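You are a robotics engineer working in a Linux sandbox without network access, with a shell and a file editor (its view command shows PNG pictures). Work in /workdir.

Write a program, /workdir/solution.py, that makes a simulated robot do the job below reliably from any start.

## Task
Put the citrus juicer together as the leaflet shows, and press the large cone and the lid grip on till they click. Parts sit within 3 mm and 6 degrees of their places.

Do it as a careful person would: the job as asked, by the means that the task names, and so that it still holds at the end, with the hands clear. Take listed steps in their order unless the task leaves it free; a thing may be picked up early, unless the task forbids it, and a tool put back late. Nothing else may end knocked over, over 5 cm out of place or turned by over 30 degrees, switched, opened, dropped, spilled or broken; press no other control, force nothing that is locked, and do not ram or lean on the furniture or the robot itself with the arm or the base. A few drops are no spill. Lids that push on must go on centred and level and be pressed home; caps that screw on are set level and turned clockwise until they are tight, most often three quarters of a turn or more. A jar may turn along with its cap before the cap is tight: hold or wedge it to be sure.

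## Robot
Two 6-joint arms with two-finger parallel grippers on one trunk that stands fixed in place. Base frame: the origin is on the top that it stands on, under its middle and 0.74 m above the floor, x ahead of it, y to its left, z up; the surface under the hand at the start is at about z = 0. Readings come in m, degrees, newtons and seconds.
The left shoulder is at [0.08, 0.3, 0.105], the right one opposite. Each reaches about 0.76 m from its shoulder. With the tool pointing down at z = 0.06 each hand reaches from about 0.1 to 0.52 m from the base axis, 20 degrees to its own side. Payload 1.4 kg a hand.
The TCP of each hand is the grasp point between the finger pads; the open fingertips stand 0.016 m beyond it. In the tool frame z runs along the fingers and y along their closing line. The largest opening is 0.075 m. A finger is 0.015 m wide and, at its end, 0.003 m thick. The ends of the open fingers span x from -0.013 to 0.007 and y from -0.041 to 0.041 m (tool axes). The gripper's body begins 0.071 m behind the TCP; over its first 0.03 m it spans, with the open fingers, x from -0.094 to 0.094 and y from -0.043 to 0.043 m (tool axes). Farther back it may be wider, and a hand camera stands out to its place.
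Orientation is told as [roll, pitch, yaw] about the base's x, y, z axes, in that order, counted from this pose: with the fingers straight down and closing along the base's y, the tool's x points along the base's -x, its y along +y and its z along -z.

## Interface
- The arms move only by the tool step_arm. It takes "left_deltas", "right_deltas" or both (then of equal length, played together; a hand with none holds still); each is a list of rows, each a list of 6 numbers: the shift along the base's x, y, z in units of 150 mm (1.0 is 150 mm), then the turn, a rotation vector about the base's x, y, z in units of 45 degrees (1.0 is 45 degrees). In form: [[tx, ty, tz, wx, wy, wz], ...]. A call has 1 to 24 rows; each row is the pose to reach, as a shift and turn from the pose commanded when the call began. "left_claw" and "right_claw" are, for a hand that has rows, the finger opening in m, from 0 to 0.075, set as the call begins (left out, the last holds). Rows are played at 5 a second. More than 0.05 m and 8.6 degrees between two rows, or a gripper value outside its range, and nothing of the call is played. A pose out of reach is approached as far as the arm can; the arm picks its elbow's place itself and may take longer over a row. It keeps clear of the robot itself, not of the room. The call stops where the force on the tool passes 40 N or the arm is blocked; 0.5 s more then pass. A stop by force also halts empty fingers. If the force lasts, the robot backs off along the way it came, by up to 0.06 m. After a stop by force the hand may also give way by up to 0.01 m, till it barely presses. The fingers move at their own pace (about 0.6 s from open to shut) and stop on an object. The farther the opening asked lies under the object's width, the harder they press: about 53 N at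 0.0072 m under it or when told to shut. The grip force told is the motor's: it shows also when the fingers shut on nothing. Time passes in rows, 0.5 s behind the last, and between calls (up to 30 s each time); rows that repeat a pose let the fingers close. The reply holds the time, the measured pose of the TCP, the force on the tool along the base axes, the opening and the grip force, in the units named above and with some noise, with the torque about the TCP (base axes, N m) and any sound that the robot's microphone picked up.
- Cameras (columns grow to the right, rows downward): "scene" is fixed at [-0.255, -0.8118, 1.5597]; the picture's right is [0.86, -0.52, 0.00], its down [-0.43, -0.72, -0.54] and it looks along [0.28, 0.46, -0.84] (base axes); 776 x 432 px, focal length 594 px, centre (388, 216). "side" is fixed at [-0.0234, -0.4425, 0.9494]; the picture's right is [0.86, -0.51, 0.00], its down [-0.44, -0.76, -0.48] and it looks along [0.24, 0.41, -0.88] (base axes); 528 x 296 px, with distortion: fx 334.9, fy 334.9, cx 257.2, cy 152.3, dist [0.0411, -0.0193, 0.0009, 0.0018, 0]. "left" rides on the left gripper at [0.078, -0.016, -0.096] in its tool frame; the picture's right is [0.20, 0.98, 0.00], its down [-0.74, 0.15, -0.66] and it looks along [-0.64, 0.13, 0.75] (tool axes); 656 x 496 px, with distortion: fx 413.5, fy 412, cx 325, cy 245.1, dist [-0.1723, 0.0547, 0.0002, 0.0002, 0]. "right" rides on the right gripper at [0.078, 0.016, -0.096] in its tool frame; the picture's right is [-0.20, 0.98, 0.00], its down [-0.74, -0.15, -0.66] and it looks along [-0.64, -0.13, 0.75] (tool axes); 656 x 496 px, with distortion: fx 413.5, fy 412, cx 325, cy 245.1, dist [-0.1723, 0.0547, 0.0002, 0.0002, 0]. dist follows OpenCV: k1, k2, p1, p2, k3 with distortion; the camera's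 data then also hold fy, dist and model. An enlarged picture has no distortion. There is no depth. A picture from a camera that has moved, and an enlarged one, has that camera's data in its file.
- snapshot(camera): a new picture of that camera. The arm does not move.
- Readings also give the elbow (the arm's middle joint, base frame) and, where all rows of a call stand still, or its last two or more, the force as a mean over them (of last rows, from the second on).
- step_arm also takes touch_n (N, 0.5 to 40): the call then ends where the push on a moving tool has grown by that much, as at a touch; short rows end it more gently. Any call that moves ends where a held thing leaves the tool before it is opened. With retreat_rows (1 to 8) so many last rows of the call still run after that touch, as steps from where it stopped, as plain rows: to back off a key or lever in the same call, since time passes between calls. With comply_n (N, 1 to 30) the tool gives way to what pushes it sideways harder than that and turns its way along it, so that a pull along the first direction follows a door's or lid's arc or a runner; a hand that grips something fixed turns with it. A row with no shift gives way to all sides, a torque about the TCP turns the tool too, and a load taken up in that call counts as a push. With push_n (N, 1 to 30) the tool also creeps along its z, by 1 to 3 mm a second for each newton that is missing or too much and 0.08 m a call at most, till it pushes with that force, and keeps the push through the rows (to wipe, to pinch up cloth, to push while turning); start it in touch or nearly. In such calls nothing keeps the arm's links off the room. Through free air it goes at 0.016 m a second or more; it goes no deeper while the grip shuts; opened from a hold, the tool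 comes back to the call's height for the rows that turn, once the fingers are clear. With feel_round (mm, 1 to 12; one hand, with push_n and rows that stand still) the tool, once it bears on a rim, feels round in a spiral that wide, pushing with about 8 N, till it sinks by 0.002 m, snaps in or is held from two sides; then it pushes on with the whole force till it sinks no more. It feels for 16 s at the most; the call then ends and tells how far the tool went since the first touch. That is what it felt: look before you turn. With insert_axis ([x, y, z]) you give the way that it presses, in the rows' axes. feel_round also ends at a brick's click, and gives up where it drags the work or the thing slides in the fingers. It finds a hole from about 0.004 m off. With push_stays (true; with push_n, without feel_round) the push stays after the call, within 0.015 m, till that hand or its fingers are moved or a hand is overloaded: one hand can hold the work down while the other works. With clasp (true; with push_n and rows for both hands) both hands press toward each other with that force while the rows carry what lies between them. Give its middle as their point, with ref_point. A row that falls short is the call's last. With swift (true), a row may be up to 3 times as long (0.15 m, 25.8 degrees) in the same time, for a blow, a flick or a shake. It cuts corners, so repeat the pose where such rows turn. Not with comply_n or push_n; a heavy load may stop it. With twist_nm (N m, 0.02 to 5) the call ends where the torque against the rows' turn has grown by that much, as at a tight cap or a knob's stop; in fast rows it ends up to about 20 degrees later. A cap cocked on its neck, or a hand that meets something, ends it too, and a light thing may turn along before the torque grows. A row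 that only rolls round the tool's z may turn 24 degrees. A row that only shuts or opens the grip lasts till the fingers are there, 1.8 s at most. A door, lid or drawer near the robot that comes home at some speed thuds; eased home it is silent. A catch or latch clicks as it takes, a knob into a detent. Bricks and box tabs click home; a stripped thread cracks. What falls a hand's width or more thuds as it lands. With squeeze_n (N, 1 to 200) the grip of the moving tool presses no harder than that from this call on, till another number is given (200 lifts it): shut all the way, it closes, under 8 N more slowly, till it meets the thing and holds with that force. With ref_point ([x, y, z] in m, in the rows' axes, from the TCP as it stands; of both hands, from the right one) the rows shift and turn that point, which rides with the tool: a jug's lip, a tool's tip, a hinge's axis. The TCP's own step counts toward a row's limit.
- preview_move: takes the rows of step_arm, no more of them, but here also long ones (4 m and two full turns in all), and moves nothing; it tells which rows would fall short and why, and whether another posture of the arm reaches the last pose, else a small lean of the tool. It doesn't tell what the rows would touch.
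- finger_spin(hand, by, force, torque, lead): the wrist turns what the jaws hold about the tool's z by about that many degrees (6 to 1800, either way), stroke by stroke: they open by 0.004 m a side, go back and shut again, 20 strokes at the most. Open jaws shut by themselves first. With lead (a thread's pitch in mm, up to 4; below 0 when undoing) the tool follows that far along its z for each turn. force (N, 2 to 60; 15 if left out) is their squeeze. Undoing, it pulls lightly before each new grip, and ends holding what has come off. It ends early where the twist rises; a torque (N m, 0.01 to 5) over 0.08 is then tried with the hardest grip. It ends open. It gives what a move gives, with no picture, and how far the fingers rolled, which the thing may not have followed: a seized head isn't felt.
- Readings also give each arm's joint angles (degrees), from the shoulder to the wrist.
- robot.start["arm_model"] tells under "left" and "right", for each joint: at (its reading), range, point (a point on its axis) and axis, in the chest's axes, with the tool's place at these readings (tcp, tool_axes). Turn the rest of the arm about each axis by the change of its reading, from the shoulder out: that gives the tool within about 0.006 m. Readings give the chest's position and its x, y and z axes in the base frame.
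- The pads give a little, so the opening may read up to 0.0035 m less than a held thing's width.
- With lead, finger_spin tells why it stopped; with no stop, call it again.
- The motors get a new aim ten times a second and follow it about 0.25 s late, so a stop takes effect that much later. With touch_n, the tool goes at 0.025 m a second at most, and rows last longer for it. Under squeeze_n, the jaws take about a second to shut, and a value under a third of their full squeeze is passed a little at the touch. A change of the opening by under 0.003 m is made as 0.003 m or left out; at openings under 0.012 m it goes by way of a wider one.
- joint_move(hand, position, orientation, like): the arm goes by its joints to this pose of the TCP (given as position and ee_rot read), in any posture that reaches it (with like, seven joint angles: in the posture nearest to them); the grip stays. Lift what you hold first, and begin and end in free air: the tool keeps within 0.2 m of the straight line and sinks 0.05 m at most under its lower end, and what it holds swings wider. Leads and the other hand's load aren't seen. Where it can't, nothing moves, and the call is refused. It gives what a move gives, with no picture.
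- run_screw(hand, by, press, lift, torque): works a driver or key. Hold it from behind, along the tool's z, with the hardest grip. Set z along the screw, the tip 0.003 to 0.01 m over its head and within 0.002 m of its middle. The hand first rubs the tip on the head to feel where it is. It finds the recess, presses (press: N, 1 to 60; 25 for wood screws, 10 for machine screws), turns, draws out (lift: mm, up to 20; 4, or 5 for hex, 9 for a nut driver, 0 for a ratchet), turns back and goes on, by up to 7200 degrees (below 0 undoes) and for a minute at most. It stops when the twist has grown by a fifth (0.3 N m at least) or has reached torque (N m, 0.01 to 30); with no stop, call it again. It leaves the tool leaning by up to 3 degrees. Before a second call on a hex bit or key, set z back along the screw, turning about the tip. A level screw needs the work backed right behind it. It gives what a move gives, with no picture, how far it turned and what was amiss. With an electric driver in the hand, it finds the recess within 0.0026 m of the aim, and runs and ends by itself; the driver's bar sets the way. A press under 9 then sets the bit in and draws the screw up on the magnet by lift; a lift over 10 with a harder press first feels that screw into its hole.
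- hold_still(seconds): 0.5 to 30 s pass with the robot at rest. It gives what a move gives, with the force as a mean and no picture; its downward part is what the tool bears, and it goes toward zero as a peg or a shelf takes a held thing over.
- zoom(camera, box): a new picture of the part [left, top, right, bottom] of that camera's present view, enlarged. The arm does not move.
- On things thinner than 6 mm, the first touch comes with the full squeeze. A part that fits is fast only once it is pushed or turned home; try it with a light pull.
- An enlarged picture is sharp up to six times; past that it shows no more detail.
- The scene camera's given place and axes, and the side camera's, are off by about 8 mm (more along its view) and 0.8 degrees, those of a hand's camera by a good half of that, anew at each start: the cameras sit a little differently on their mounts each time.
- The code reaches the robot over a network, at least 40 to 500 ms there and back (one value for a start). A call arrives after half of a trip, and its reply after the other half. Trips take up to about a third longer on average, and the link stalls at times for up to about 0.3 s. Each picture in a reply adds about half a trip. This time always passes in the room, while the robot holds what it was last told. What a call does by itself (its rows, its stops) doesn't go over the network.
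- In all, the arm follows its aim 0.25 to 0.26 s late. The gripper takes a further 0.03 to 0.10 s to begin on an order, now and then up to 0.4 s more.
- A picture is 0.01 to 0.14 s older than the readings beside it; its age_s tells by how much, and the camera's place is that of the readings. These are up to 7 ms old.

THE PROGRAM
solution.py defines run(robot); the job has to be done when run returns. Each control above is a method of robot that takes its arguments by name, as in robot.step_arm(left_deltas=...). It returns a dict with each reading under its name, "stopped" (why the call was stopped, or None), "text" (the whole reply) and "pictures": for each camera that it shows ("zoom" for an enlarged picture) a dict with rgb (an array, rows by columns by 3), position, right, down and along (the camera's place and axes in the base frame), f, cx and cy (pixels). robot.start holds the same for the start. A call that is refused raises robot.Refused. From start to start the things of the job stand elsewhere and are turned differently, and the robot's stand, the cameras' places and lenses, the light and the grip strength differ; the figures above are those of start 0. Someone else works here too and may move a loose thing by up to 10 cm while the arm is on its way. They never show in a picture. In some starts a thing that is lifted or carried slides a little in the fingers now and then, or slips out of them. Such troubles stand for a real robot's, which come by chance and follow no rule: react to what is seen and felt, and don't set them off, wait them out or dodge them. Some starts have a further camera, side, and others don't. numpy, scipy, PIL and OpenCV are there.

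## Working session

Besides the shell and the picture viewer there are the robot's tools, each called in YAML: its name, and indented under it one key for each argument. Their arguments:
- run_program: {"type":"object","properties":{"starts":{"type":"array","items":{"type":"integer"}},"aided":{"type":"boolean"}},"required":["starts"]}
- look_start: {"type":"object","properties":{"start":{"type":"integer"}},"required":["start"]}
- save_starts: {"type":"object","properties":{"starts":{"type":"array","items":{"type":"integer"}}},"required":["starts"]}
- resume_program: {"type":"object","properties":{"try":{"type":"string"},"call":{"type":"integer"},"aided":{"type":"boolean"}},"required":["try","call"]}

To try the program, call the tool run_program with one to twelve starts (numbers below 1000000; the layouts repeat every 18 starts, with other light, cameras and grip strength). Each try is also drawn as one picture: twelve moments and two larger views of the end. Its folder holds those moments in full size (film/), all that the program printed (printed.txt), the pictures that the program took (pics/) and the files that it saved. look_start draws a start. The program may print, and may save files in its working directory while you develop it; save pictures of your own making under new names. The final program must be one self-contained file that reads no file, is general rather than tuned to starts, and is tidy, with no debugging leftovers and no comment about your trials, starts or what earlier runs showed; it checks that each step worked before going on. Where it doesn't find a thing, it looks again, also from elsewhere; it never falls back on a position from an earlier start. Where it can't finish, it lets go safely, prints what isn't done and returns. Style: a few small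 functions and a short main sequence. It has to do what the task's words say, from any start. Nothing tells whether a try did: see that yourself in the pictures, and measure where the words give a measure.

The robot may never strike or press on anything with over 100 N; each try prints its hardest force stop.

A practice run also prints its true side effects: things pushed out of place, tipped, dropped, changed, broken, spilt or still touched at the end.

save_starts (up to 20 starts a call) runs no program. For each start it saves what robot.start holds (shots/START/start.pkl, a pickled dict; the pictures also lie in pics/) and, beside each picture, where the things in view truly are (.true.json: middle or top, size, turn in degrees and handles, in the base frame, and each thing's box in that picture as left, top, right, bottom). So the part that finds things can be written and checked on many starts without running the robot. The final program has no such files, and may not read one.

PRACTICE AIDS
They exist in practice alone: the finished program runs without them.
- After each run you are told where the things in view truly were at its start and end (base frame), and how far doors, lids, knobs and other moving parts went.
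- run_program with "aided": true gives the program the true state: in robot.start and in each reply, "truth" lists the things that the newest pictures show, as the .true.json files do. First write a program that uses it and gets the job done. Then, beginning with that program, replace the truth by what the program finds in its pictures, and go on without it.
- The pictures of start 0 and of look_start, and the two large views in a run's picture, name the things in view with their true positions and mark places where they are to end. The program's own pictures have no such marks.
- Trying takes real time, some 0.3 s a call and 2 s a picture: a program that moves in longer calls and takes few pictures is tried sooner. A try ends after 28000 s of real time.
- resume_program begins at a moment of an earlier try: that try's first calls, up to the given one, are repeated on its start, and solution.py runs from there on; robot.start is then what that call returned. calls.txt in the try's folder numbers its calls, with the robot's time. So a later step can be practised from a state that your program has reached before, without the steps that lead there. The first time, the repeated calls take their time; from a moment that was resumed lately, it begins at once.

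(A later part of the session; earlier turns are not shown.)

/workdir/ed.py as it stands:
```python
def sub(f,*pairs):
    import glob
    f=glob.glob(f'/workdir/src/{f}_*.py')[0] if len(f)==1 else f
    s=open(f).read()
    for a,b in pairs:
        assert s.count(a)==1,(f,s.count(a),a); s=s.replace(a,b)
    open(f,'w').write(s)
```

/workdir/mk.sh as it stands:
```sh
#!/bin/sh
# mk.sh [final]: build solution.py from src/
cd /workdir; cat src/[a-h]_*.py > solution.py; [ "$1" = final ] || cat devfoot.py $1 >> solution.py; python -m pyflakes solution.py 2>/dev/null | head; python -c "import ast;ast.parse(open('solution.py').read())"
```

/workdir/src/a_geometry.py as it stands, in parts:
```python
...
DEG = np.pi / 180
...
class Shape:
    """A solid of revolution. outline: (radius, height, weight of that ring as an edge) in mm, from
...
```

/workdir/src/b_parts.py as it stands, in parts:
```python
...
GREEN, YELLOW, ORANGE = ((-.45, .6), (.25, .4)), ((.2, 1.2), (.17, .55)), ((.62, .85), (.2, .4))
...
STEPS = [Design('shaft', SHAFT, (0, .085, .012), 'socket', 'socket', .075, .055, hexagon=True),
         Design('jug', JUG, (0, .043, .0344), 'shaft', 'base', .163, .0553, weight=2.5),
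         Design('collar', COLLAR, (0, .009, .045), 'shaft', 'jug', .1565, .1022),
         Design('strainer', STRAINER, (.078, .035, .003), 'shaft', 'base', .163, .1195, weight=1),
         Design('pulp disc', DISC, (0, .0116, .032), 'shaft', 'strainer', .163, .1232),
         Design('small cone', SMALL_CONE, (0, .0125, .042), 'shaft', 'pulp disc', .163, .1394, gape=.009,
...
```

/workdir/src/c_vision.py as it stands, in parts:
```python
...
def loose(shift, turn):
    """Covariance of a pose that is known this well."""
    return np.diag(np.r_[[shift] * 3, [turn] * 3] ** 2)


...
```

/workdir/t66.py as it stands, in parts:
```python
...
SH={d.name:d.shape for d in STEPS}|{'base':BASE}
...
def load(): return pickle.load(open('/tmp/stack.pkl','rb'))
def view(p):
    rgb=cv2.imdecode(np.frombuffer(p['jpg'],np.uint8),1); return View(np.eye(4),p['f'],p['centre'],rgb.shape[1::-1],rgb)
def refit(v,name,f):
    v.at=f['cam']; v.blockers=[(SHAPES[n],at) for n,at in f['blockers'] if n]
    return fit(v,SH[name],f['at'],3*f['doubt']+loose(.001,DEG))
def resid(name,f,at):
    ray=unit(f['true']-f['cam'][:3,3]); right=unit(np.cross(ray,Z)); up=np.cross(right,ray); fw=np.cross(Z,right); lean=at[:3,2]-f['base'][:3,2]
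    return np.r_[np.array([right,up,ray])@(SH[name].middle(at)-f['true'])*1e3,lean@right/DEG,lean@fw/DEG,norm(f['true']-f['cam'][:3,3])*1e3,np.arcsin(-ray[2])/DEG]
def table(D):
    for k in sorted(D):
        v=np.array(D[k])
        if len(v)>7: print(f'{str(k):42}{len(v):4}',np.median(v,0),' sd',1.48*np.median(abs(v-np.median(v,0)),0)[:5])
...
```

```bash
cd /workdir && cat > t70.py <<'EOF'
from t66 import *
P=load(); SEAT={d.name:d.seat for d in STEPS}|{'base':0}
for p in P:
    if 'base' in p['fits'] and 'strainer' in p['fits']:
        v=view(p); s=''
        for k in ('base','strainer'):
            f=p['fits'][k]; g=refit(v,k,f); s+=f"{resid(k,f,g.at).round(1)} {g.score:.2f} n{g.edges:.0f} dz{(f['z']-SEAT[k]-SH[k].height/2)*1e3:.1f} | "
        print(p['run'][-3:],p['n'],s)
EOF
python t70.py | head -40; grep -A26 -m4 '== centre' runs/032_start199/out.txt | tail -27 | cut -c1-170
```

```text
175 95 [  0.5  -0.5  -0.2  -0.3  -0.1 372.9  44.5] 0.55 n30 dz-0.1 | [ -0.5   1.    1.1   0.6  -0.  309.9  30.9] 0.61 n273 dz1.0 | 
175 96 [  0.2  -1.1  -0.3   0.2   0.1 212.9  49. ] 0.79 n12 dz-0.1 | [ -0.5   1.4   1.1  -0.4  -0.7 151.6  22.8] 0.58 n135 dz1.0 | 
176 96 [  1.3  -0.5  -0.5  -0.1  -0.  234.1  48.8] 0.56 n38 dz-0.1 | [  0.6   1.5   1.2  -0.1  -0.8 169.9  25.8] 0.71 n154 dz1.0 | 
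176 97 [ -0.2   0.3   0.2  -0.    0.1 414.   33.5] 0.64 n96 dz-0.1 | [  0.1   0.9   2.1  -0.5  -0.2 368.4  20.1] 0.66 n191 dz1.0 | 
177 108 [ -0.1  -0.2  -0.3   0.1   0.4 417.5  34. ] 0.55 n68 dz-0.1 | [  0.2   0.7   1.6   0.4  -0.2 370.3  20.8] 0.55 n188 dz1.0 | 
177 109 [  0.   -1.1  -0.6  -0.    0.  228.6  49.6] 0.61 n33 dz-0.1 | [  0.1   1.1   0.1   0.   -0.5 164.5  26.1] 0.66 n134 dz1.0 | 
178 131 [  1.1  -0.2  -0.2  -0.1   0.  220.6  50.2] 0.67 n12 dz-0.1 | [  0.6   2.    0.    0.3  -0.9 156.8  25.5] 0.68 n132 dz1.0 | 
178 133 [ -0.   -0.3  -0.2   0.2  -0.  220.5  50.2] 0.66 n12 dz-0.1 | [  0.5   1.6   0.1   0.3  -0.8 156.7  25.5] 0.66 n131 dz1.0 | 
179 122 [ -0.4  -0.1  -0.5   0.    0.6 416.9  34.4] 0.64 n68 dz-0.1 | [ -0.4   2.    2.5   0.9  -0.3 368.3  21.2] 0.67 n185 dz1.0 | 
179 123 [ -0.5  -0.3  -0.1  -0.1   0.2 219.6  45.9] 0.57 n50 dz-0.1 | [  0.2   2.2   1.5   0.3  -1.  161.5  20.2] 0.69 n133 dz1.0 | 
181 93 [ -0.    0.    0.1   0.    0.4 415.7  34.4] 0.67 n64 dz-0.1 | [ -0.2   1.4   2.5   0.8  -0.4 368.3  21.1] 0.62 n180 dz1.0 | 
181 94 [ -0.2  -0.3  -0.6  -0.1  -0.1 230.   48.4] 0.56 n44 dz-0.1 | [ -0.2   1.7   1.   -0.   -1.2 167.4  24.7] 0.70 n145 dz1.0 | 
183 94 [  0.5  -0.4  -0.2  -0.    0.1 218.2  51.5] 0.64 n12 dz-0.1 | [  0.2   1.    1.3   0.   -0.5 151.8  26.9] 0.59 n146 dz1.0 | 
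184 122 [  0.7   0.   -0.4   0.1   0.6 415.8  34.1] 0.60 n89 dz-0.1 | [  0.3   1.8   1.3   1.1   0.1 369.5  20.8] 0.63 n189 dz1.0 | 
184 123 [  0.4  -0.3  -1.2   0.    0.3 232.1  47.8] 0.64 n43 dz-0.1 | [  0.3   1.8  -0.    0.6  -1.  171.4  24.1] 0.70 n149 dz1.0 | 
185 116 [ -0.2  -0.8  -0.   -0.3  -0.2 220.7  46.2] 0.52 n44 dz-0.1 | [ -0.6   1.5   1.1   0.1  -0.7 161.9  20.8] 0.67 n120 dz1.0 | 
190 112 [ -0.3  -0.1   0.    0.1   0.4 415.1  34.1] 0.60 n67 dz-0.1 | [ -0.7   0.7   3.4  -0.1  -0.1 366.8  20.9] 0.69 n188 dz0.0 | 
190 113 [ -0.2  -0.1  -0.4   0.1   0.  219.7  46.9] 0.51 n44 dz-0.1 | [ -0.1   1.1   2.1   0.2  -0.1 160.   21.4] 0.71 n121 dz0.0 | 
191 144 [ -0.3  -0.    0.3  -0.5   0.6 414.9  34.5] 0.62 n60 dz-0.1 | [ -0.4   0.4   5.5  -0.5   0.1 365.4  21.4] 0.64 n253 dz0.0 | 
192 122 [ -0.1  -0.3   0.    0.2   0.5 373.7  44.8] 0.48 n24 dz-0.1 | [  0.6   1.3   1.4   0.8   0.  311.3  31.2] 0.73 n274 dz1.0 | 
192 123 [ -0.2   0.3  -0.   -0.2   0.1 217.8  51.9] 0.52 n13 dz-0.1 | [ -0.5   1.4  -0.5  -0.5  -1.  151.8  27.1] 0.65 n133 dz1.0 | 
193 102 [  0.1  -0.8  -0.1  -0.1   0.2 374.3  45. ] 0.50 n25 dz-0.1 | [ -0.2   0.8   1.1   0.6  -0.1 310.6  31.6] 0.74 n274 dz1.0 | 
193 103 [  1.   -0.3  -0.3  -0.1  -0.  218.5  48.9] 0.89 n11 dz-0.1 | [ -0.2   1.5   1.2  -0.1  -0.8 156.7  23.6] 0.66 n135 dz1.0 | 
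193 105 [ -0.   -0.3  -0.2   0.1  -0.  218.5  48.9] 0.81 n11 dz-0.1 | [ -0.2   1.2   1.2  -0.2  -0.8 156.7  23.6] 0.67 n134 dz1.0 | 
194 98 [ -0.1   0.2   0.    0.2   0.1 412.2  33.7] 0.61 n90 dz-0.1 | [  0.6   0.3   3.3   0.   -0.2 365.6  20.2] 0.70 n250 dz0.0 | 
195 106 [  0.2  -0.2  -0.2  -0.1   0.6 341.   29. ] 0.71 n41 dz-0.1 | [  0.5   1.3   0.1   0.6  -0.  305.2  11.9] 0.64 n179 dz1.0 | 
195 107 [ -0.4  -0.7  -0.4   0.1   0.2 228.7  49.7] 0.62 n36 dz-0.1 | [  0.1   1.    0.6   0.1  -0.8 165.4  26. ] 0.74 n140 dz1.0 | 
195 108 [ -0.1  -0.   -0.2  -0.1   0.6 341.   29. ] 0.70 n40 dz-0.1 | [  0.5   1.4   0.3   0.6  -0.1 305.3  11.9] 0.65 n179 dz1.0 | 
197 126 [ -0.2  -0.3  -0.4   0.    0.5 415.2  33.6] 0.67 n74 dz-0.1 | [  0.2   1.6   2.2   0.8  -0.1 367.9  20.4] 0.71 n184 dz1.0 | 
197 129 [  0.1   0.1   0.1  -0.2   0.2 218.8  47.6] 0.52 n42 dz-0.1 | [  0.5   1.6   0.9   0.2  -0.8 159.5  21.9] 0.73 n134 dz1.0 | 
198 100 [  0.1  -0.1  -0.3  -0.    0.4 415.1  34.2] 0.54 n62 dz-0.1 | [ -0.3   0.9   3.4   0.4  -0.3 367.   20.9] 0.62 n186 dz1.0 | 
199 109 [ -0.7  -0.1  -0.3  -0.1  -0.1 228.9  49.1] 0.55 n39 dz-0.1 | [  0.5   2.    1.5  -0.   -0.9 164.9  25.5] 0.70 n150 dz1.0 | 
203 113 [  0.1  -0.   -0.1  -0.2   0.1 217.2  52.5] 0.61 n11 dz-0.1 | [ -1.1   1.3   1.1  -0.2  -0.7 148.5  28.3] 0.70 n123 dz1.0 | 
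== centre right
   p110 l base: NO 0.38 n89 inn [0.5 0.6 0.1] 0.3 sd 0.8 err [-11.3   0.8  -0.2] tilt 0.1/0 true [0. 0. 0.] est [0. 0.]
   p110 l strainer: ok 0.49 n215 inn [ 0.2 -0.7  1.3] 0.1 sd 0.9 err [-9.9  1.   0.3] tilt 0.6/1 true [ -1.    0.  120.5] est [ 0.3 -0. ]
   p111 r base: ok 0.54 n39 inn [ 0.2 -0.   0.1] 0.2 sd 0.6 err [-11.3   0.8  -0.2] tilt 0.1/0 true [0. 0. 0.] est [0. 0.]
   p111 r strainer: ok 0.70 n178 inn [-0.3 -0.   0.8] 0.2 sd 0.8 err [-9.8  0.9  0.3] tilt 0.7/1 true [ -1.    0.  120.5] est [ 0.4 -0.1]
== release right base
#277 t574 r n2 [315.4  40.1 164.7] F [ 0 -1  0] w 3.2 load [  1.   -0.3 120.5] [-0.7 -0.4] 
#278 t576 r n6 [315.5  40.  164.7] F [ 0 -1  0] w 23.2  
#279 t579 r n13 [315.1  39.4 225.5] F [-1 -1 -1] w 23.2  
   p112 l collar: NO 0.00 n0 inn [0. 0. 0.] 0.0 sd 0.9 err [-10.5   1.1  -0.2] tilt 0.3/0 true [ -1.    0.  102.1] est [-0.3  0.2]
   p112 l base: NO 0.35 n90 inn [0.7 0.6 0.2] 0.4 sd 1.0 err [-11.3   0.8  -0.2] tilt 0.1/0 true [0. 0. 0.] est [0. 0.]
   p112 l strainer: ok 0.57 n299 inn [ 0.3 -1.1  1.3] 0.7 sd 2.3 err [-9.2  0.6  0.2] tilt 0.2/0 true [ -1.    0.  119.5] est [ 0.9 -0.4]
   p113 r collar: NO 0.00 n0 inn [0. 0. 0.] 0.0 sd 1.7 err [-10.5   1.1  -0.2] tilt 0.3/0 true [ -1.    0.  102.1] est [-0.3  0.2]
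   p113 r base: NO 0.00 n0 inn [0. 0. 0.] 0.0 sd 2.0 err [-11.3   0.8  -0.2] tilt 0.1/0 true [0. 0. 0.] est [0. 0.]
   p113 r strainer: ok 0.72 n212 inn [ 0.5 -0.2  0.2] 0.3 sd 2.1 err [-9.4  0.8  0.2] tilt 0.2/0 true [ -1.    0.  119.5] est [ 0.8 -0.2]
   misfit strainer 0.5 [ 0.8 -0.2  0.4] [-0.   0.1]
== seek  
== examine  pulp disc
#282 t584 r n15 [ 366.8 -256.2  280.7] F [2 1 2] w 23.2  
#283 t588 r n15 [ 283.7 -379.8  291.5] F [ 0  1 -1] w 23.2  
#284 t590 r n6 [ 283.7 -379.7  291.6] F [0 0 0] w 75.1  
#285 t594 l n17 [349.5 191.4 151.4] F [0 0 0] w 75.1  
   p114 l pulp disc: ok 0.87 n201 inn [0. 0. 0.] 0.0 sd 100.1 err [-11.5   3.   -2.6] tilt 0.0/0
   detect left pulp disc False 0.87
== plan pulp disc left tilt 30.0 to None
== pick left pulp disc 
#287 t608 l n13 [423.6 165.5  57.1] F [0 0 0] w 51.9  
```

```bash
cd /workdir && cat > t71.py <<'EOF'
# single-part residuals, logged vs refit with a loose prior
from t66 import *
P=load(); D=defaultdict(list)
for name in sys.argv[1:]:
    s=[p for p in P if name in p['fits']]
    for p in s[::len(s)//200+1]:
        f=p['fits'][name]; v=view(p); f['doubt']=loose(.001,.5*DEG); g=refit(v,name,f); r=resid(name,f,g.at)
        D[name,min(len(p['on']),3) if name=='base' else 'lid' in p['on'],'far' if r[5]>220 else 'near'].append(np.r_[r,g.score,resid(name,f,f['at'])[2]])
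table(D)
EOF
python t71.py base strainer jug 'pulp disc' 'small cone' 'large cone' lid 'lid grip'
```

```text
('base', 1, 'far')                          67 [ -0.06   0.01   0.37   0.03   0.15 272.92  40.09   0.86  -0.24]  sd [0.74 0.72 0.68 0.22 0.23]
('base', 2, 'far')                          22 [ -0.56   0.05   0.8    0.1    0.21 355.96  45.45   0.89   0.14]  sd [0.82 0.69 0.5  0.1  0.19]
('base', 2, 'near')                         15 [  0.02   0.01   0.4   -0.11   0.05 198.24  53.34   0.91  -0.26]  sd [0.33 0.21 0.23 0.2  0.1 ]
('base', 3, 'far')                          50 [ -0.05  -0.08   0.31   0.08   0.29 356.5   38.45   0.69   0.06]  sd [0.48 0.4  0.42 0.12 0.2 ]
('base', 3, 'near')                         22 [ -0.07   0.22   0.47  -0.04   0.04 170.51  42.25   0.68   0.  ]  sd [0.42 0.49 0.35 0.1  0.1 ]
('jug', False, 'far')                       48 [  0.4    0.46   2.36  -0.1   -0.01 328.12  29.22   0.45   1.57]  sd [0.57 0.55 1.47 0.28 0.33]
('jug', False, 'near')                      92 [ -0.35   0.35   1.13   0.07  -0.35 175.8   45.85   0.44   0.79]  sd [0.6  0.55 1.64 0.41 0.51]
('large cone', False, 'far')                32 [  0.37  -0.62   2.42  -0.41   0.07 308.89  22.35   0.74   2.27]  sd [0.84 0.97 0.84 0.38 0.28]
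('large cone', False, 'near')               64 [ -0.56  -0.82   1.59   0.    -0.05 152.98  31.64   0.71   1.56]  sd [1.06 0.78 0.65 0.25 0.65]
('large cone', True, 'far')                 17 [ -0.35  -1.11   2.56  -0.01   0.18 304.58  25.98   0.54   2.57]  sd [1.12 0.45 1.3  0.23 0.35]
('lid', True, 'far')                        45 [ -0.58  -0.3    2.11   0.1    0.05 305.91  22.22   0.46   2.06]  sd [0.73 0.86 0.82 0.36 0.14]
('lid', True, 'near')                       72 [  0.1   -0.26   1.23   0.01  -0.41 160.75  34.21   0.46   1.26]  sd [1.08 0.86 0.85 0.14 0.46]
('lid grip', True, 'far')                   73 [ -0.78  -0.47   3.29   0.26  -0.34 295.6   16.13   0.77   2.68]  sd [1.05 0.87 1.03 0.48 0.52]
('lid grip', True, 'near')                  71 [  0.61  -0.04   3.1    0.09  -0.19 136.97  16.59   0.77   2.71]  sd [0.85 0.96 0.72 0.24 0.45]
('pulp disc', False, 'far')                 41 [  0.17  -0.     0.94  -0.07   0.17 312.48  23.62   0.81   0.76]  sd [0.47 0.63 0.78 0.15 0.23]
('pulp disc', False, 'near')                67 [ -0.65   0.27   1.06  -0.05   0.   164.75  42.04   0.86   1.07]  sd [0.75 0.38 0.41 0.12 0.13]
('small cone', False, 'far')                45 [ -0.06   0.46   2.86  -0.22  -0.34 310.19  23.22   0.74   2.13]  sd [0.88 0.36 1.54 0.43 0.25]
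('small cone', False, 'near')               75 [ -0.72   0.2    1.13   0.03  -0.27 133.4   21.68   0.74   1.08]  sd [0.63 0.52 0.91 0.2  0.48]
('strainer', False, 'far')                  76 [ -0.16   0.14   2.09  -0.01   0.05 310.7   24.72   0.7    2.03]  sd [0.64 0.6  0.76 0.11 0.11]
('strainer', False, 'near')                 90 [ -0.34   0.22   0.77  -0.01  -0.1  157.61  37.18   0.7    0.78]  sd [0.91 0.53 0.49 0.15 0.13]
('strainer', True, 'far')                   12 [ -0.66   0.05   1.49  -0.09   0.   325.3   35.22   0.6    1.42]  sd [0.52 0.77 0.53 0.11 0.15]
('strainer', True, 'near')                  15 [  0.1    0.52   1.39   0.02   0.06 171.6   40.29   0.54   1.28]  sd [0.68 0.53 0.75 0.13 0.2 ]
```

```bash
cd /workdir && python - <<'EOF'
from ed import sub
sub('b',
("(73.9, 3.5, 1), (74.6, 7.8, 1), (75.1, 19.6, 0), (68.9, 55.3, 1),","(74, 3.5, 1), (74.5, 7.3, 1), (75.2, 19.8, 0), (69, 55.3, 1),"),
("""JUG = Shape([(14.4, 0, .3), (65.9, 0, 1), (76.25, 84.5, 1), (73.85, 84.5, 1), (63.4, 3.8, 1),
             (17.2, 3.8, .5), (17.2, 53.6, 1), (14.4, 53.6, .5)], sure=.3, clear=True)""",
"""JUG = Shape([(14.4, 0, .3), (65.9, 0, 1), (76.05, 83.9, 1), (73.5, 83.9, 1), (63.4, 3.4, 1),
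             (17.15, 3.4, .5), (17.15, 53.2, 1), (14.4, 53.2, .5)], sure=.3, clear=True)"""),
("""STRAINER = Shape([(7.6, 0, 0), (61.2, 0, 1), (71.7, 14, 0), (71.7, 20.4, 0), (79.2, 20.4, 1), (79.2, 40, 1),
                  (76.2, 40, 1), (76.2, 26.4, .5), (68.6, 25, 0), (68.6, 13, .5), (58.8, 2.8, 0),""",
"""STRAINER = Shape([(7.6, 0, 0), (60.9, 0, 1), (71.6, 13.9, 0), (71.6, 20.4, 0), (78.95, 20.4, 1), (78.95, 39.9, 1),
                  (76.05, 39.9, 1), (76.05, 25.9, .5), (68.7, 24.8, 0), (68.6, 13, .5), (58.6, 2.8, 0),"""),
("""SMALL_CONE = Shape([(0, 0, 0), (27.1, 0, 1), (27.1, 2.5, 1), (21.1, 2.5, .3), (21.1, 11.4, 0), (18.6, 24.2, 0),
                    (10.9, 38.8, 0), (3.3, 45.9, 0), (0, 45.9, 0)], tint=YELLOW)""",
"""SMALL_CONE = Shape([(0, 0, 0), (26.9, 0, 1), (26.9, 2.5, 1), (21.05, 2.5, .3), (21.05, 12.1, 0), (18.25, 24, 0),
                    (11.4, 37.1, 0), (3.8, 44.5, 0), (0, 45.5, 0)], tint=YELLOW)"""),
("""LARGE_CONE = Shape([(0, 0, 0), (29.2, 0, 1), (29.2, 12, .3), (25.55, 28.2, 0), (15.3, 47.3, 0),
                    (2.8, 58.4, 0), (0, 58.4, 0)], tint=ORANGE)""",
"""LARGE_CONE = Shape([(0, 0, 0), (29, 0, 1), (29, 12, .3), (25.3, 27.9, 0), (15.6, 46.4, 0),
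                    (4.4, 56.5, 0), (0, 58, 0)], tint=ORANGE)"""),
("""LID = Shape([(80.5, 0, 0), (83.5, .3, 1), (83.5, 10.1, 1), (76.4, 12.9, .5), (66.2, 40.5, .5), (40, 57.6, .5),
             (15.1, 58.5, 0), (15.1, 60.8, 1), (6.7, 60.8, .5), (6.7, 74, 1), (0, 74, 0)], sure=.4, clear=True)""",
"""LID = Shape([(80.3, 0, 0), (83.25, .3, 1), (83.25, 10.2, 1), (76.2, 13.1, .5), (66, 40.3, .5), (40, 57.5, .5),
             (14.85, 58.3, 0), (14.85, 60.8, 1), (6.8, 60.8, .5), (6.8, 73.8, 1), (0, 73.8, 0)], sure=.4, clear=True)"""),
("""GRIP = Shape([(0, 13, 0), (7, 13, 0), (7, 0, 1), (12, 0, 1), (12, 5.9, .1), (15.95, 11.05, .2),
              (15.95, 21.1, 1), (0, 21.1, 0)], tint=ORANGE)""",
"""GRIP = Shape([(0, 13, 0), (7, 13, 0), (7, 0, 1), (11.5, 0, 1), (11.95, 6.1, .1), (15.75, 11, .2),
              (15.75, 20.85, 1), (0, 20.85, 0)], tint=ORANGE)"""))
EOF
(python t71.py base strainer jug 'pulp disc' > /tmp/a.txt &) ; python t71.py 'small cone' 'large cone' lid 'lid grip'; sleep 5; cat /tmp/a.txt
```

```text
('large cone', False, 'far')                32 [  0.34  -0.67   1.69  -0.38   0.16 308.89  22.35   0.75   2.36]  sd [0.77 0.97 0.88 0.42 0.31]
('large cone', False, 'near')               64 [ -0.5   -0.67   0.69  -0.02  -0.1  152.98  31.64   0.79   1.69]  sd [1.11 0.71 0.88 0.25 0.51]
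('large cone', True, 'far')                 17 [ -0.37  -1.     1.64  -0.01   0.07 304.58  25.98   0.61   2.64]  sd [1.15 0.41 1.24 0.16 0.35]
('lid', True, 'far')                        45 [ -0.6   -0.39   1.35   0.12   0.1  305.91  22.22   0.48   2.1 ]  sd [0.51 0.77 0.9  0.31 0.14]
('lid', True, 'near')                       72 [  0.08  -0.38   0.79   0.    -0.36 160.75  34.21   0.47   1.32]  sd [1.12 0.74 0.67 0.14 0.4 ]
('lid grip', True, 'far')                   73 [ -0.72  -0.69   1.66   0.14  -0.28 295.6   16.13   0.81   2.74]  sd [0.98 0.79 1.74 0.34 0.47]
('lid grip', True, 'near')                  71 [  0.59  -0.11   1.24   0.11  -0.03 136.97  16.59   0.8    2.74]  sd [0.78 1.01 0.81 0.22 0.52]
('small cone', False, 'far')                45 [ -0.02   0.38   1.17  -0.19  -0.27 310.19  23.22   0.77   2.21]  sd [0.83 0.3  0.73 0.43 0.29]
('small cone', False, 'near')               75 [ -0.72   0.36  -0.25   0.01  -0.32 133.4   21.68   0.79   1.15]  sd [0.62 0.65 0.67 0.22 0.44]
```

```bash
cd /workdir && sleep 20; cat /tmp/a.txt; sed -i 's/for k in ks: g=refit(v,k,p\[.fits.\]\[k\]);/for k in ks: g=refit(v,k,dict(p["fits"][k],doubt=loose(.001,.5*DEG)));/' t66.py; python t66.py base strainer
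```

```text
('base', 1, 'far')                          67 [ -0.06   0.03   0.66   0.03   0.17 272.92  40.09   0.85  -0.24]  sd [0.74 0.71 0.77 0.22 0.22]
('base', 2, 'far')                          22 [ -0.57   0.06   1.05   0.1    0.23 355.96  45.45   0.89   0.14]  sd [0.82 0.68 0.51 0.11 0.21]
('base', 2, 'near')                         15 [  0.03   0.02   0.62  -0.11   0.06 198.24  53.34   0.91  -0.26]  sd [0.33 0.21 0.34 0.22 0.11]
('base', 3, 'far')                          50 [ -0.07  -0.1    0.42   0.09   0.32 356.5   38.45   0.68   0.06]  sd [0.46 0.44 0.44 0.11 0.22]
('base', 3, 'near')                         22 [ -0.08   0.24   0.7   -0.04   0.04 170.51  42.25   0.68   0.  ]  sd [0.38 0.49 0.33 0.11 0.11]
('jug', False, 'far')                       48 [  0.4    0.68   1.96  -0.06  -0.08 328.12  29.22   0.46   1.76]  sd [0.54 0.54 1.26 0.26 0.18]
('jug', False, 'near')                      92 [ -0.26   0.58   0.75   0.05  -0.36 175.8   45.85   0.45   0.97]  sd [0.78 0.53 1.3  0.29 0.43]
('pulp disc', False, 'far')                 41 [  0.17  -0.     0.94  -0.07   0.16 312.48  23.62   0.81   0.76]  sd [0.47 0.63 0.75 0.15 0.23]
('pulp disc', False, 'near')                67 [ -0.65   0.27   1.06  -0.05   0.   164.75  42.04   0.86   1.07]  sd [0.75 0.4  0.41 0.12 0.13]
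('strainer', False, 'far')                  76 [ -0.17   0.1    1.25  -0.     0.07 310.7   24.72   0.7    2.05]  sd [0.73 0.58 0.64 0.1  0.12]
('strainer', False, 'near')                 90 [ -0.35   0.21   0.4   -0.01  -0.08 157.61  37.18   0.72   0.8 ]  sd [0.91 0.53 0.54 0.15 0.13]
('strainer', True, 'far')                   12 [ -0.64   0.04   0.69  -0.11   0.03 325.3   35.22   0.61   1.45]  sd [0.54 0.77 0.59 0.12 0.16]
('strainer', True, 'near')                  15 [  0.06   0.51   0.89   0.04   0.06 171.6   40.29   0.54   1.31]  sd [0.73 0.59 0.67 0.13 0.14]
('base', 'collar', 'far')                   24 [  0.15   0.13   0.42  -0.28  -0.32 355.44  36.12   0.65   0.86]  sd [0.46 0.33 0.79 0.38 0.25]
('base', 'collar', 'near')                  16 [ -0.14   0.54   0.25   0.2   -0.13 177.24  47.74   0.66   0.8 ]  sd [0.66 0.33 0.51 0.12 0.47]
('base', 'jug', 'far')                      68 [  0.05   0.77   1.84  -0.01  -0.53 368.33  45.77   0.74   0.49]  sd [0.54 0.61 1.09 0.25 0.37]
('base', 'jug', 'near')                     36 [ -0.17   0.26  -1.61  -0.11  -0.32 164.7   40.67   0.69   0.44]  sd [0.51 0.44 0.51 0.17 0.16]
('base', 'shaft', 'far')                    90 [  0.07   0.07   0.39  -0.03  -0.24 335.72  45.93   0.87   0.68]  sd [0.55 0.69 0.75 0.21 0.42]
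('base', 'shaft', 'near')                   44 [ -0.02   0.44   0.69  -0.03  -0.22 191.02  51.88   0.89   0.74]  sd [0.49 0.75 0.78 0.23 0.73]
('base', 'strainer', 'far')                 24 [ -0.06   1.76   0.75   0.43  -0.68 373.29  39.5    0.6    0.68]  sd [0.56 0.49 0.7  0.44 0.24]
('base', 'strainer', 'near')                 9 [ -0.15   1.44   0.96   0.02  -0.8  218.49  48.9    0.6    0.69]  sd [0.6  0.36 0.4  0.37 0.36]
('strainer', 'large cone', 'far')           67 [ -0.03  -0.88   0.73  -0.2   -0.1  323.09  34.99   0.71   0.69]  sd [0.47 0.27 0.77 0.31 0.36]
('strainer', 'large cone', 'near')          64 [ -0.1   -0.84   0.41  -0.01  -0.04 172.16  39.35   0.65   0.79]  sd [0.49 0.41 0.7  0.25 0.36]
('strainer', 'lid', 'far')                  31 [ -0.14   0.34   0.09   0.47  -0.01 323.54  35.     0.61   0.48]  sd [0.42 0.46 0.48 0.44 0.29]
('strainer', 'lid', 'near')                 12 [  0.18   0.21  -0.08  -0.03  -0.39 171.59  40.21   0.53   0.44]  sd [0.43 0.23 0.41 0.26 0.41]
('strainer', 'lid grip', 'far')             16 [ -0.14  -0.48   1.2    0.2   -0.46 330.1   30.16   0.61   0.84]  sd [0.54 0.29 0.46 0.41 0.22]
('strainer', 'lid grip', 'near')            17 [  0.06  -0.84   0.49  -0.06   0.01 174.56  41.15   0.55   0.82]  sd [0.72 0.54 0.47 0.18 0.52]
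('strainer', 'pulp disc', 'far')            26 [  0.22   0.19  -0.75  -0.42   0.35 306.05  20.35   0.67   0.78]  sd [0.33 0.3  1.02 0.26 0.23]
('strainer', 'pulp disc', 'near')           51 [  0.14   0.18   0.55   0.04   0.06 137.51  28.86   0.74   0.79]  sd [0.5  0.3  0.39 0.13 0.2 ]
('strainer', 'shaft', 'far')                26 [  0.12  -0.19  -0.85   0.06   0.03 306.04  20.33   0.68   0.67]  sd [0.35 0.19 1.26 0.16 1.  ]
('strainer', 'small cone', 'far')           24 [ -0.03   0.47  -0.45  -0.51  -0.45 309.76  22.4    0.67   0.74]  sd [0.46 0.14 0.74 0.45 0.3 ]
('strainer', 'small cone', 'near')          28 [  0.05   0.43  -0.28   0.07  -0.48 139.81  28.04   0.74   0.79]  sd [0.48 0.23 0.54 0.4  0.3 ]
```

```bash
cd /workdir && cat >> t62.py <<'EOF'
for p in S:
    v=np.array(E[p,p]); print(p,np.sort(np.hypot(*v[:,2:].T)))
EOF
python t62.py 030 032 | tail -9; grep -h -A40 '== centre' runs/032_start197/out.txt | grep -v '^   p.* \(strainer\|base\):' | awk '/== centre/{on=1} /== release/{on=0} on' | tail -42 | cut -c1-170
```

```text
shaft [0.1 0.1 0.1 0.1 0.2 0.2 0.2 0.3 0.3 0.3 0.3 0.3 0.3 0.4 0.4 0.4 0.4 0.5 0.5 0.5 0.6 0.6 0.6]
jug [0.2 0.2 0.4 0.4 0.5 0.5 0.5 0.6 0.6 0.6 0.7 0.7 0.7 0.8 0.8 0.8 0.8 0.8 0.9 0.9 1.  1.2 1.2 4. ]
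collar [0.2 0.2 0.2 0.2 0.3 0.4 0.4 0.4 0.4 0.4 0.5 0.5 0.6 0.6 0.6 0.7 0.7 0.8 0.8 0.8 0.9 1.  1.2 1.2]
strainer [0.1 0.1 0.1 0.1 0.4 0.4 0.5 0.5 0.5 0.5 0.6 0.6 0.6 0.6 0.6 0.6 0.6 0.6 0.6 0.8 0.9 1.  1.1 1.3]
pulp disc [0.3 0.4 0.4 0.4 0.4 0.5 0.5 0.5 0.5 0.6 0.6 0.6 0.6 0.6 0.7 0.7 0.7 0.7 0.8 1.  1.1 1.2 1.3 1.5]
small cone [0.2 0.2 0.2 0.4 0.4 0.4 0.5 0.6 0.6 0.6 0.7 0.7 0.7 0.7 0.8 0.8 0.8 0.8 0.9 0.9 1.1 1.1 2.2]
large cone [0.2 0.4 0.4 0.4 0.5 0.5 0.5 0.5 0.5 0.6 0.6 0.6 0.6 0.7 0.7 0.9 1.1 1.2 1.2 1.3 1.3 1.5 1.5]
lid [0.  0.4 0.4 0.4 0.4 0.4 0.5 0.7 0.7 0.7 0.7 0.7 0.7 0.7 0.8 0.8 1.  1.1 1.1 1.1 1.4 1.7 1.9]
lid grip [0.2 0.3 0.4 0.4 0.5 0.6 0.6 0.6 0.7 0.7 0.7 0.8 0.8 0.9 0.9 0.9 0.9 1.2 1.2 1.3 1.6 1.6 1.7]
   p111 r collar: ok 0.83 n72 inn [ 0.2 -0.   0.5] 0.3 sd 0.7 err [0.1 1.9 0. ] tilt 0.2/0 true [  0.    0.  103.1] est [0.7 0.1]
== centre right
#302 t669 r n6 [335.8  43.4 164.2] F [0 0 0] w 3.2 load [  0.9   0.2 120.8] [-0.5 -0.6] 
#305 t672 r n6 [335.8  43.3 164.1] F [-1 -2 -2] w 3.2 load [  0.9   0.1 120.7] [-0.5 -0.5] 
#308 t674 r n6 [335.3  43.4 163.9] F [-1 -1 -3] w 3.2 load [  0.5   0.3 120.5] [-0.5 -0.5] 
== centre left
   p152 l pulp disc: ok 0.77 n83 inn [ 0.  -0.   0.5] 0.1 sd 0.7 err [0.6 2.2 0.3] tilt 0.7/0 true [ -1.    0.  123.2] est [ 0.3 -0.3]
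   p153 r pulp disc: ok 0.83 n27 inn [ 0.1 -0.1  0. ] 0.1 sd 0.7 err [0.6 2.2 0.3] tilt 0.7/0 true [ -1.    0.  123.2] est [ 0.3 -0.3]
== centre left
   p170 l small cone: ok 0.79 n172 inn [-0.  -0.1  0.7] 0.3 sd 0.6 err [0.9 1.7 0.3] tilt 0.5/0 true [ -2.    1.  139.6] est [-0.5  0.1]
   p171 r small cone: ok 0.79 n153 inn [ 0.  -0.4  1.1] 0.3 sd 0.6 err [0.8 1.8 0.4] tilt 0.4/0 true [ -2.    1.  139.6] est [-0.6  0.2]
#409 t866 l n6 [399.1  12.1 162.8] F [-1  0 -1] w 39.7 load [ -0.3   0.8 139.3] [ 0.3 -0.5] 
   p172 l small cone: ok 0.78 n172 inn [-0.  -0.1  0.8] 0.3 sd 0.7 err [1.  2.1 0.1] tilt 0.5/0 true [ -2.    1.  139.6] est [-0.4  0.5]
   p173 r small cone: ok 0.78 n153 inn [ 0.2 -0.   1.3] 0.3 sd 0.7 err [1.  2.2 0.3] tilt 0.4/0 true [ -2.    1.  139.6] est [-0.4  0.5]
#412 t868 l n6 [399.1  11.9 163. ] F [ 0  1 -1] w 39.7 load [ -0.3   0.7 139.5] [ 0.2 -0.5] 
   p174 l small cone: ok 0.79 n172 inn [-0.  -0.1  0.8] 0.4 sd 0.7 err [1.1 1.9 0.2] tilt 0.5/0 true [ -2.    1.  139.6] est [-0.3  0.3]
   p175 r small cone: ok 0.78 n153 inn [ 0.3 -0.1  1.3] 0.3 sd 0.7 err [1.  2.  0.4] tilt 0.4/0 true [ -2.    1.  139.6] est [-0.4  0.4]
== centre left
   p192 l large cone: ok 0.72 n141 inn [ 0.  -0.1  0.3] 0.5 sd 0.7 err [ 2.4  1.5 -0.4] tilt 0.3/0 true [ -2.    2.  142.3] est [1.  0.8]
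   p193 r large cone: ok 0.78 n84 inn [0.1 0.1 0.3] 0.2 sd 0.9 err [ 2.3  1.5 -0.3] tilt 0.3/0 true [ -2.    2.  142.3] est [0.9 0.8]
#467 t968 l n6 [400.   12.7 161.3] F [-3  2 -3] w 57.4 load [  0.5   0.8 142.3] [ 0.2 -0. ] 
   p194 l large cone: ok 0.72 n139 inn [ 0.  -0.1  0.3] 0.4 sd 0.8 err [ 2.1  1.3 -0.1] tilt 0.3/0 true [ -2.    2.  142.3] est [0.6 0.6]
   p195 r large cone: ok 0.79 n82 inn [ 0.3 -0.1  0.5] 0.2 sd 0.9 err [ 2.   1.4 -0.1] tilt 0.3/0 true [ -2.    2.  142.3] est [0.5 0.7]
#470 t970 l n6 [399.6  12.4 161.3] F [ 0 -1  0] w 57.4 load [  0.1   0.6 142.4] [0.4 0. ] 
   p196 l large cone: ok 0.71 n139 inn [-0.  -0.1  0.2] 0.5 sd 0.8 err [1.2 2.  0.1] tilt 0.4/1 true [ -2.    1.  142.3] est [-0.3  0.4]
   p197 r large cone: ok 0.76 n82 inn [-0.2 -0.1  0.8] 0.3 sd 0.9 err [1.4 1.9 0.1] tilt 0.4/1 true [ -2.    1.  142.3] est [-0.2  0.3]
== centre right
   p214 l lid: ok 0.49 n369 inn [ 0.4 -0.3  1. ] 0.2 sd 0.7 err [1.1 2.4 0.3] tilt 0.2/0 true [ -1.    0.  152.5] est [ 0.3 -0.3]
   p215 r lid: ok 0.37 n284 inn [-0.1 -0.   0.3] 0.2 sd 0.6 err [1.1 2.4 0.2] tilt 0.2/0 true [ -1.    0.  152.5] est [ 0.3 -0.3]
== centre right
   p232 l lid grip: ok 0.69 n139 inn [-0.2  0.7  1. ] 0.3 sd 1.1 err [ 2.4  2.5 -1.4] tilt 1.3/0 true [ -1.   0. 214.] est [ 1.5 -0.3]
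   p233 r lid grip: ok 0.79 n170 inn [ 0.  -0.1  1.2] 1.6 sd 0.6 err [ 1.9  3.3 -0.9] tilt 0.7/0 true [ -1.   0. 214.] est [0.9 0.5]
#566 t1154 r n6 [399.2   1.9 238.3] F [-2  1 -1] w 31.0 load [  1.3   0.2 213. ] [-0.4 -0.8] 
   p234 l lid grip: ok 0.72 n147 inn [-0.2 -0.3  1. ] 0.3 sd 1.0 err [ 2.1  2.8 -1.1] tilt 0.7/0 true [ -1.   0. 214.] est [ 1.1 -0. ]
   p235 r lid grip: ok 0.80 n170 inn [ 0.  -0.1  1. ] 1.1 sd 0.7 err [ 1.9  3.3 -0.7] tilt 0.3/0 true [ -1.   0. 214.] est [0.9 0.5]
#569 t1156 r n6 [398.8   2.1 238.4] F [1 0 0] w 31.0 load [  0.8   0.4 213.2] [-0.1 -0.5] 
   p236 l lid grip: ok 0.71 n145 inn [-0.2 -0.4  1. ] 0.1 sd 0.9 err [ 1.7  3.  -0.9] tilt 0.3/0 true [ -1.   0. 214.] est [0.8 0.2]
   p237 r lid grip: ok 0.79 n171 inn [ 0.  -0.2  1.2] 0.8 sd 0.7 err [ 1.6  3.5 -0.8] tilt 0.2/0 true [ -1.   0. 214.] est [0.6 0.7]
#572 t1159 r n6 [398.6   2.2 238.4] F [2 1 1] w 31.0 load [  0.6   0.4 213.1] [ 0.1 -0.3] 
   p238 l lid grip: ok 0.72 n144 inn [-0.2 -0.3  1.1] 0.1 sd 0.9 err [ 1.6  3.1 -0.9] tilt 0.2/0 true [ -1.   0. 214.] est [0.6 0.3]
   p239 r lid grip: ok 0.81 n169 inn [ 0.1 -0.3  1.2] 0.6 sd 0.6 err [ 1.4  3.5 -0.9] tilt 0.3/0 true [ -1.   0. 214.] est [0.4 0.7]
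#575 t1161 r n6 [399.    1.7 238.3] F [1 1 1] w 31.0 load [  1.   -0.1 213.1] [ 0.2 -0.1] 
```

```bash
cd /workdir && python - <<'EOF'
from ed import sub
sub('h',("for gain in (1, 1.5, 2, 2):","for gain in (1, 1.5, 2, 2, 1.5, 1):"))
EOF
./mk.sh && rm -f /tmp/stack.pkl && df -h . | tail -1
```

```text
/dev/vda        252G   16G   66G  20% /
```

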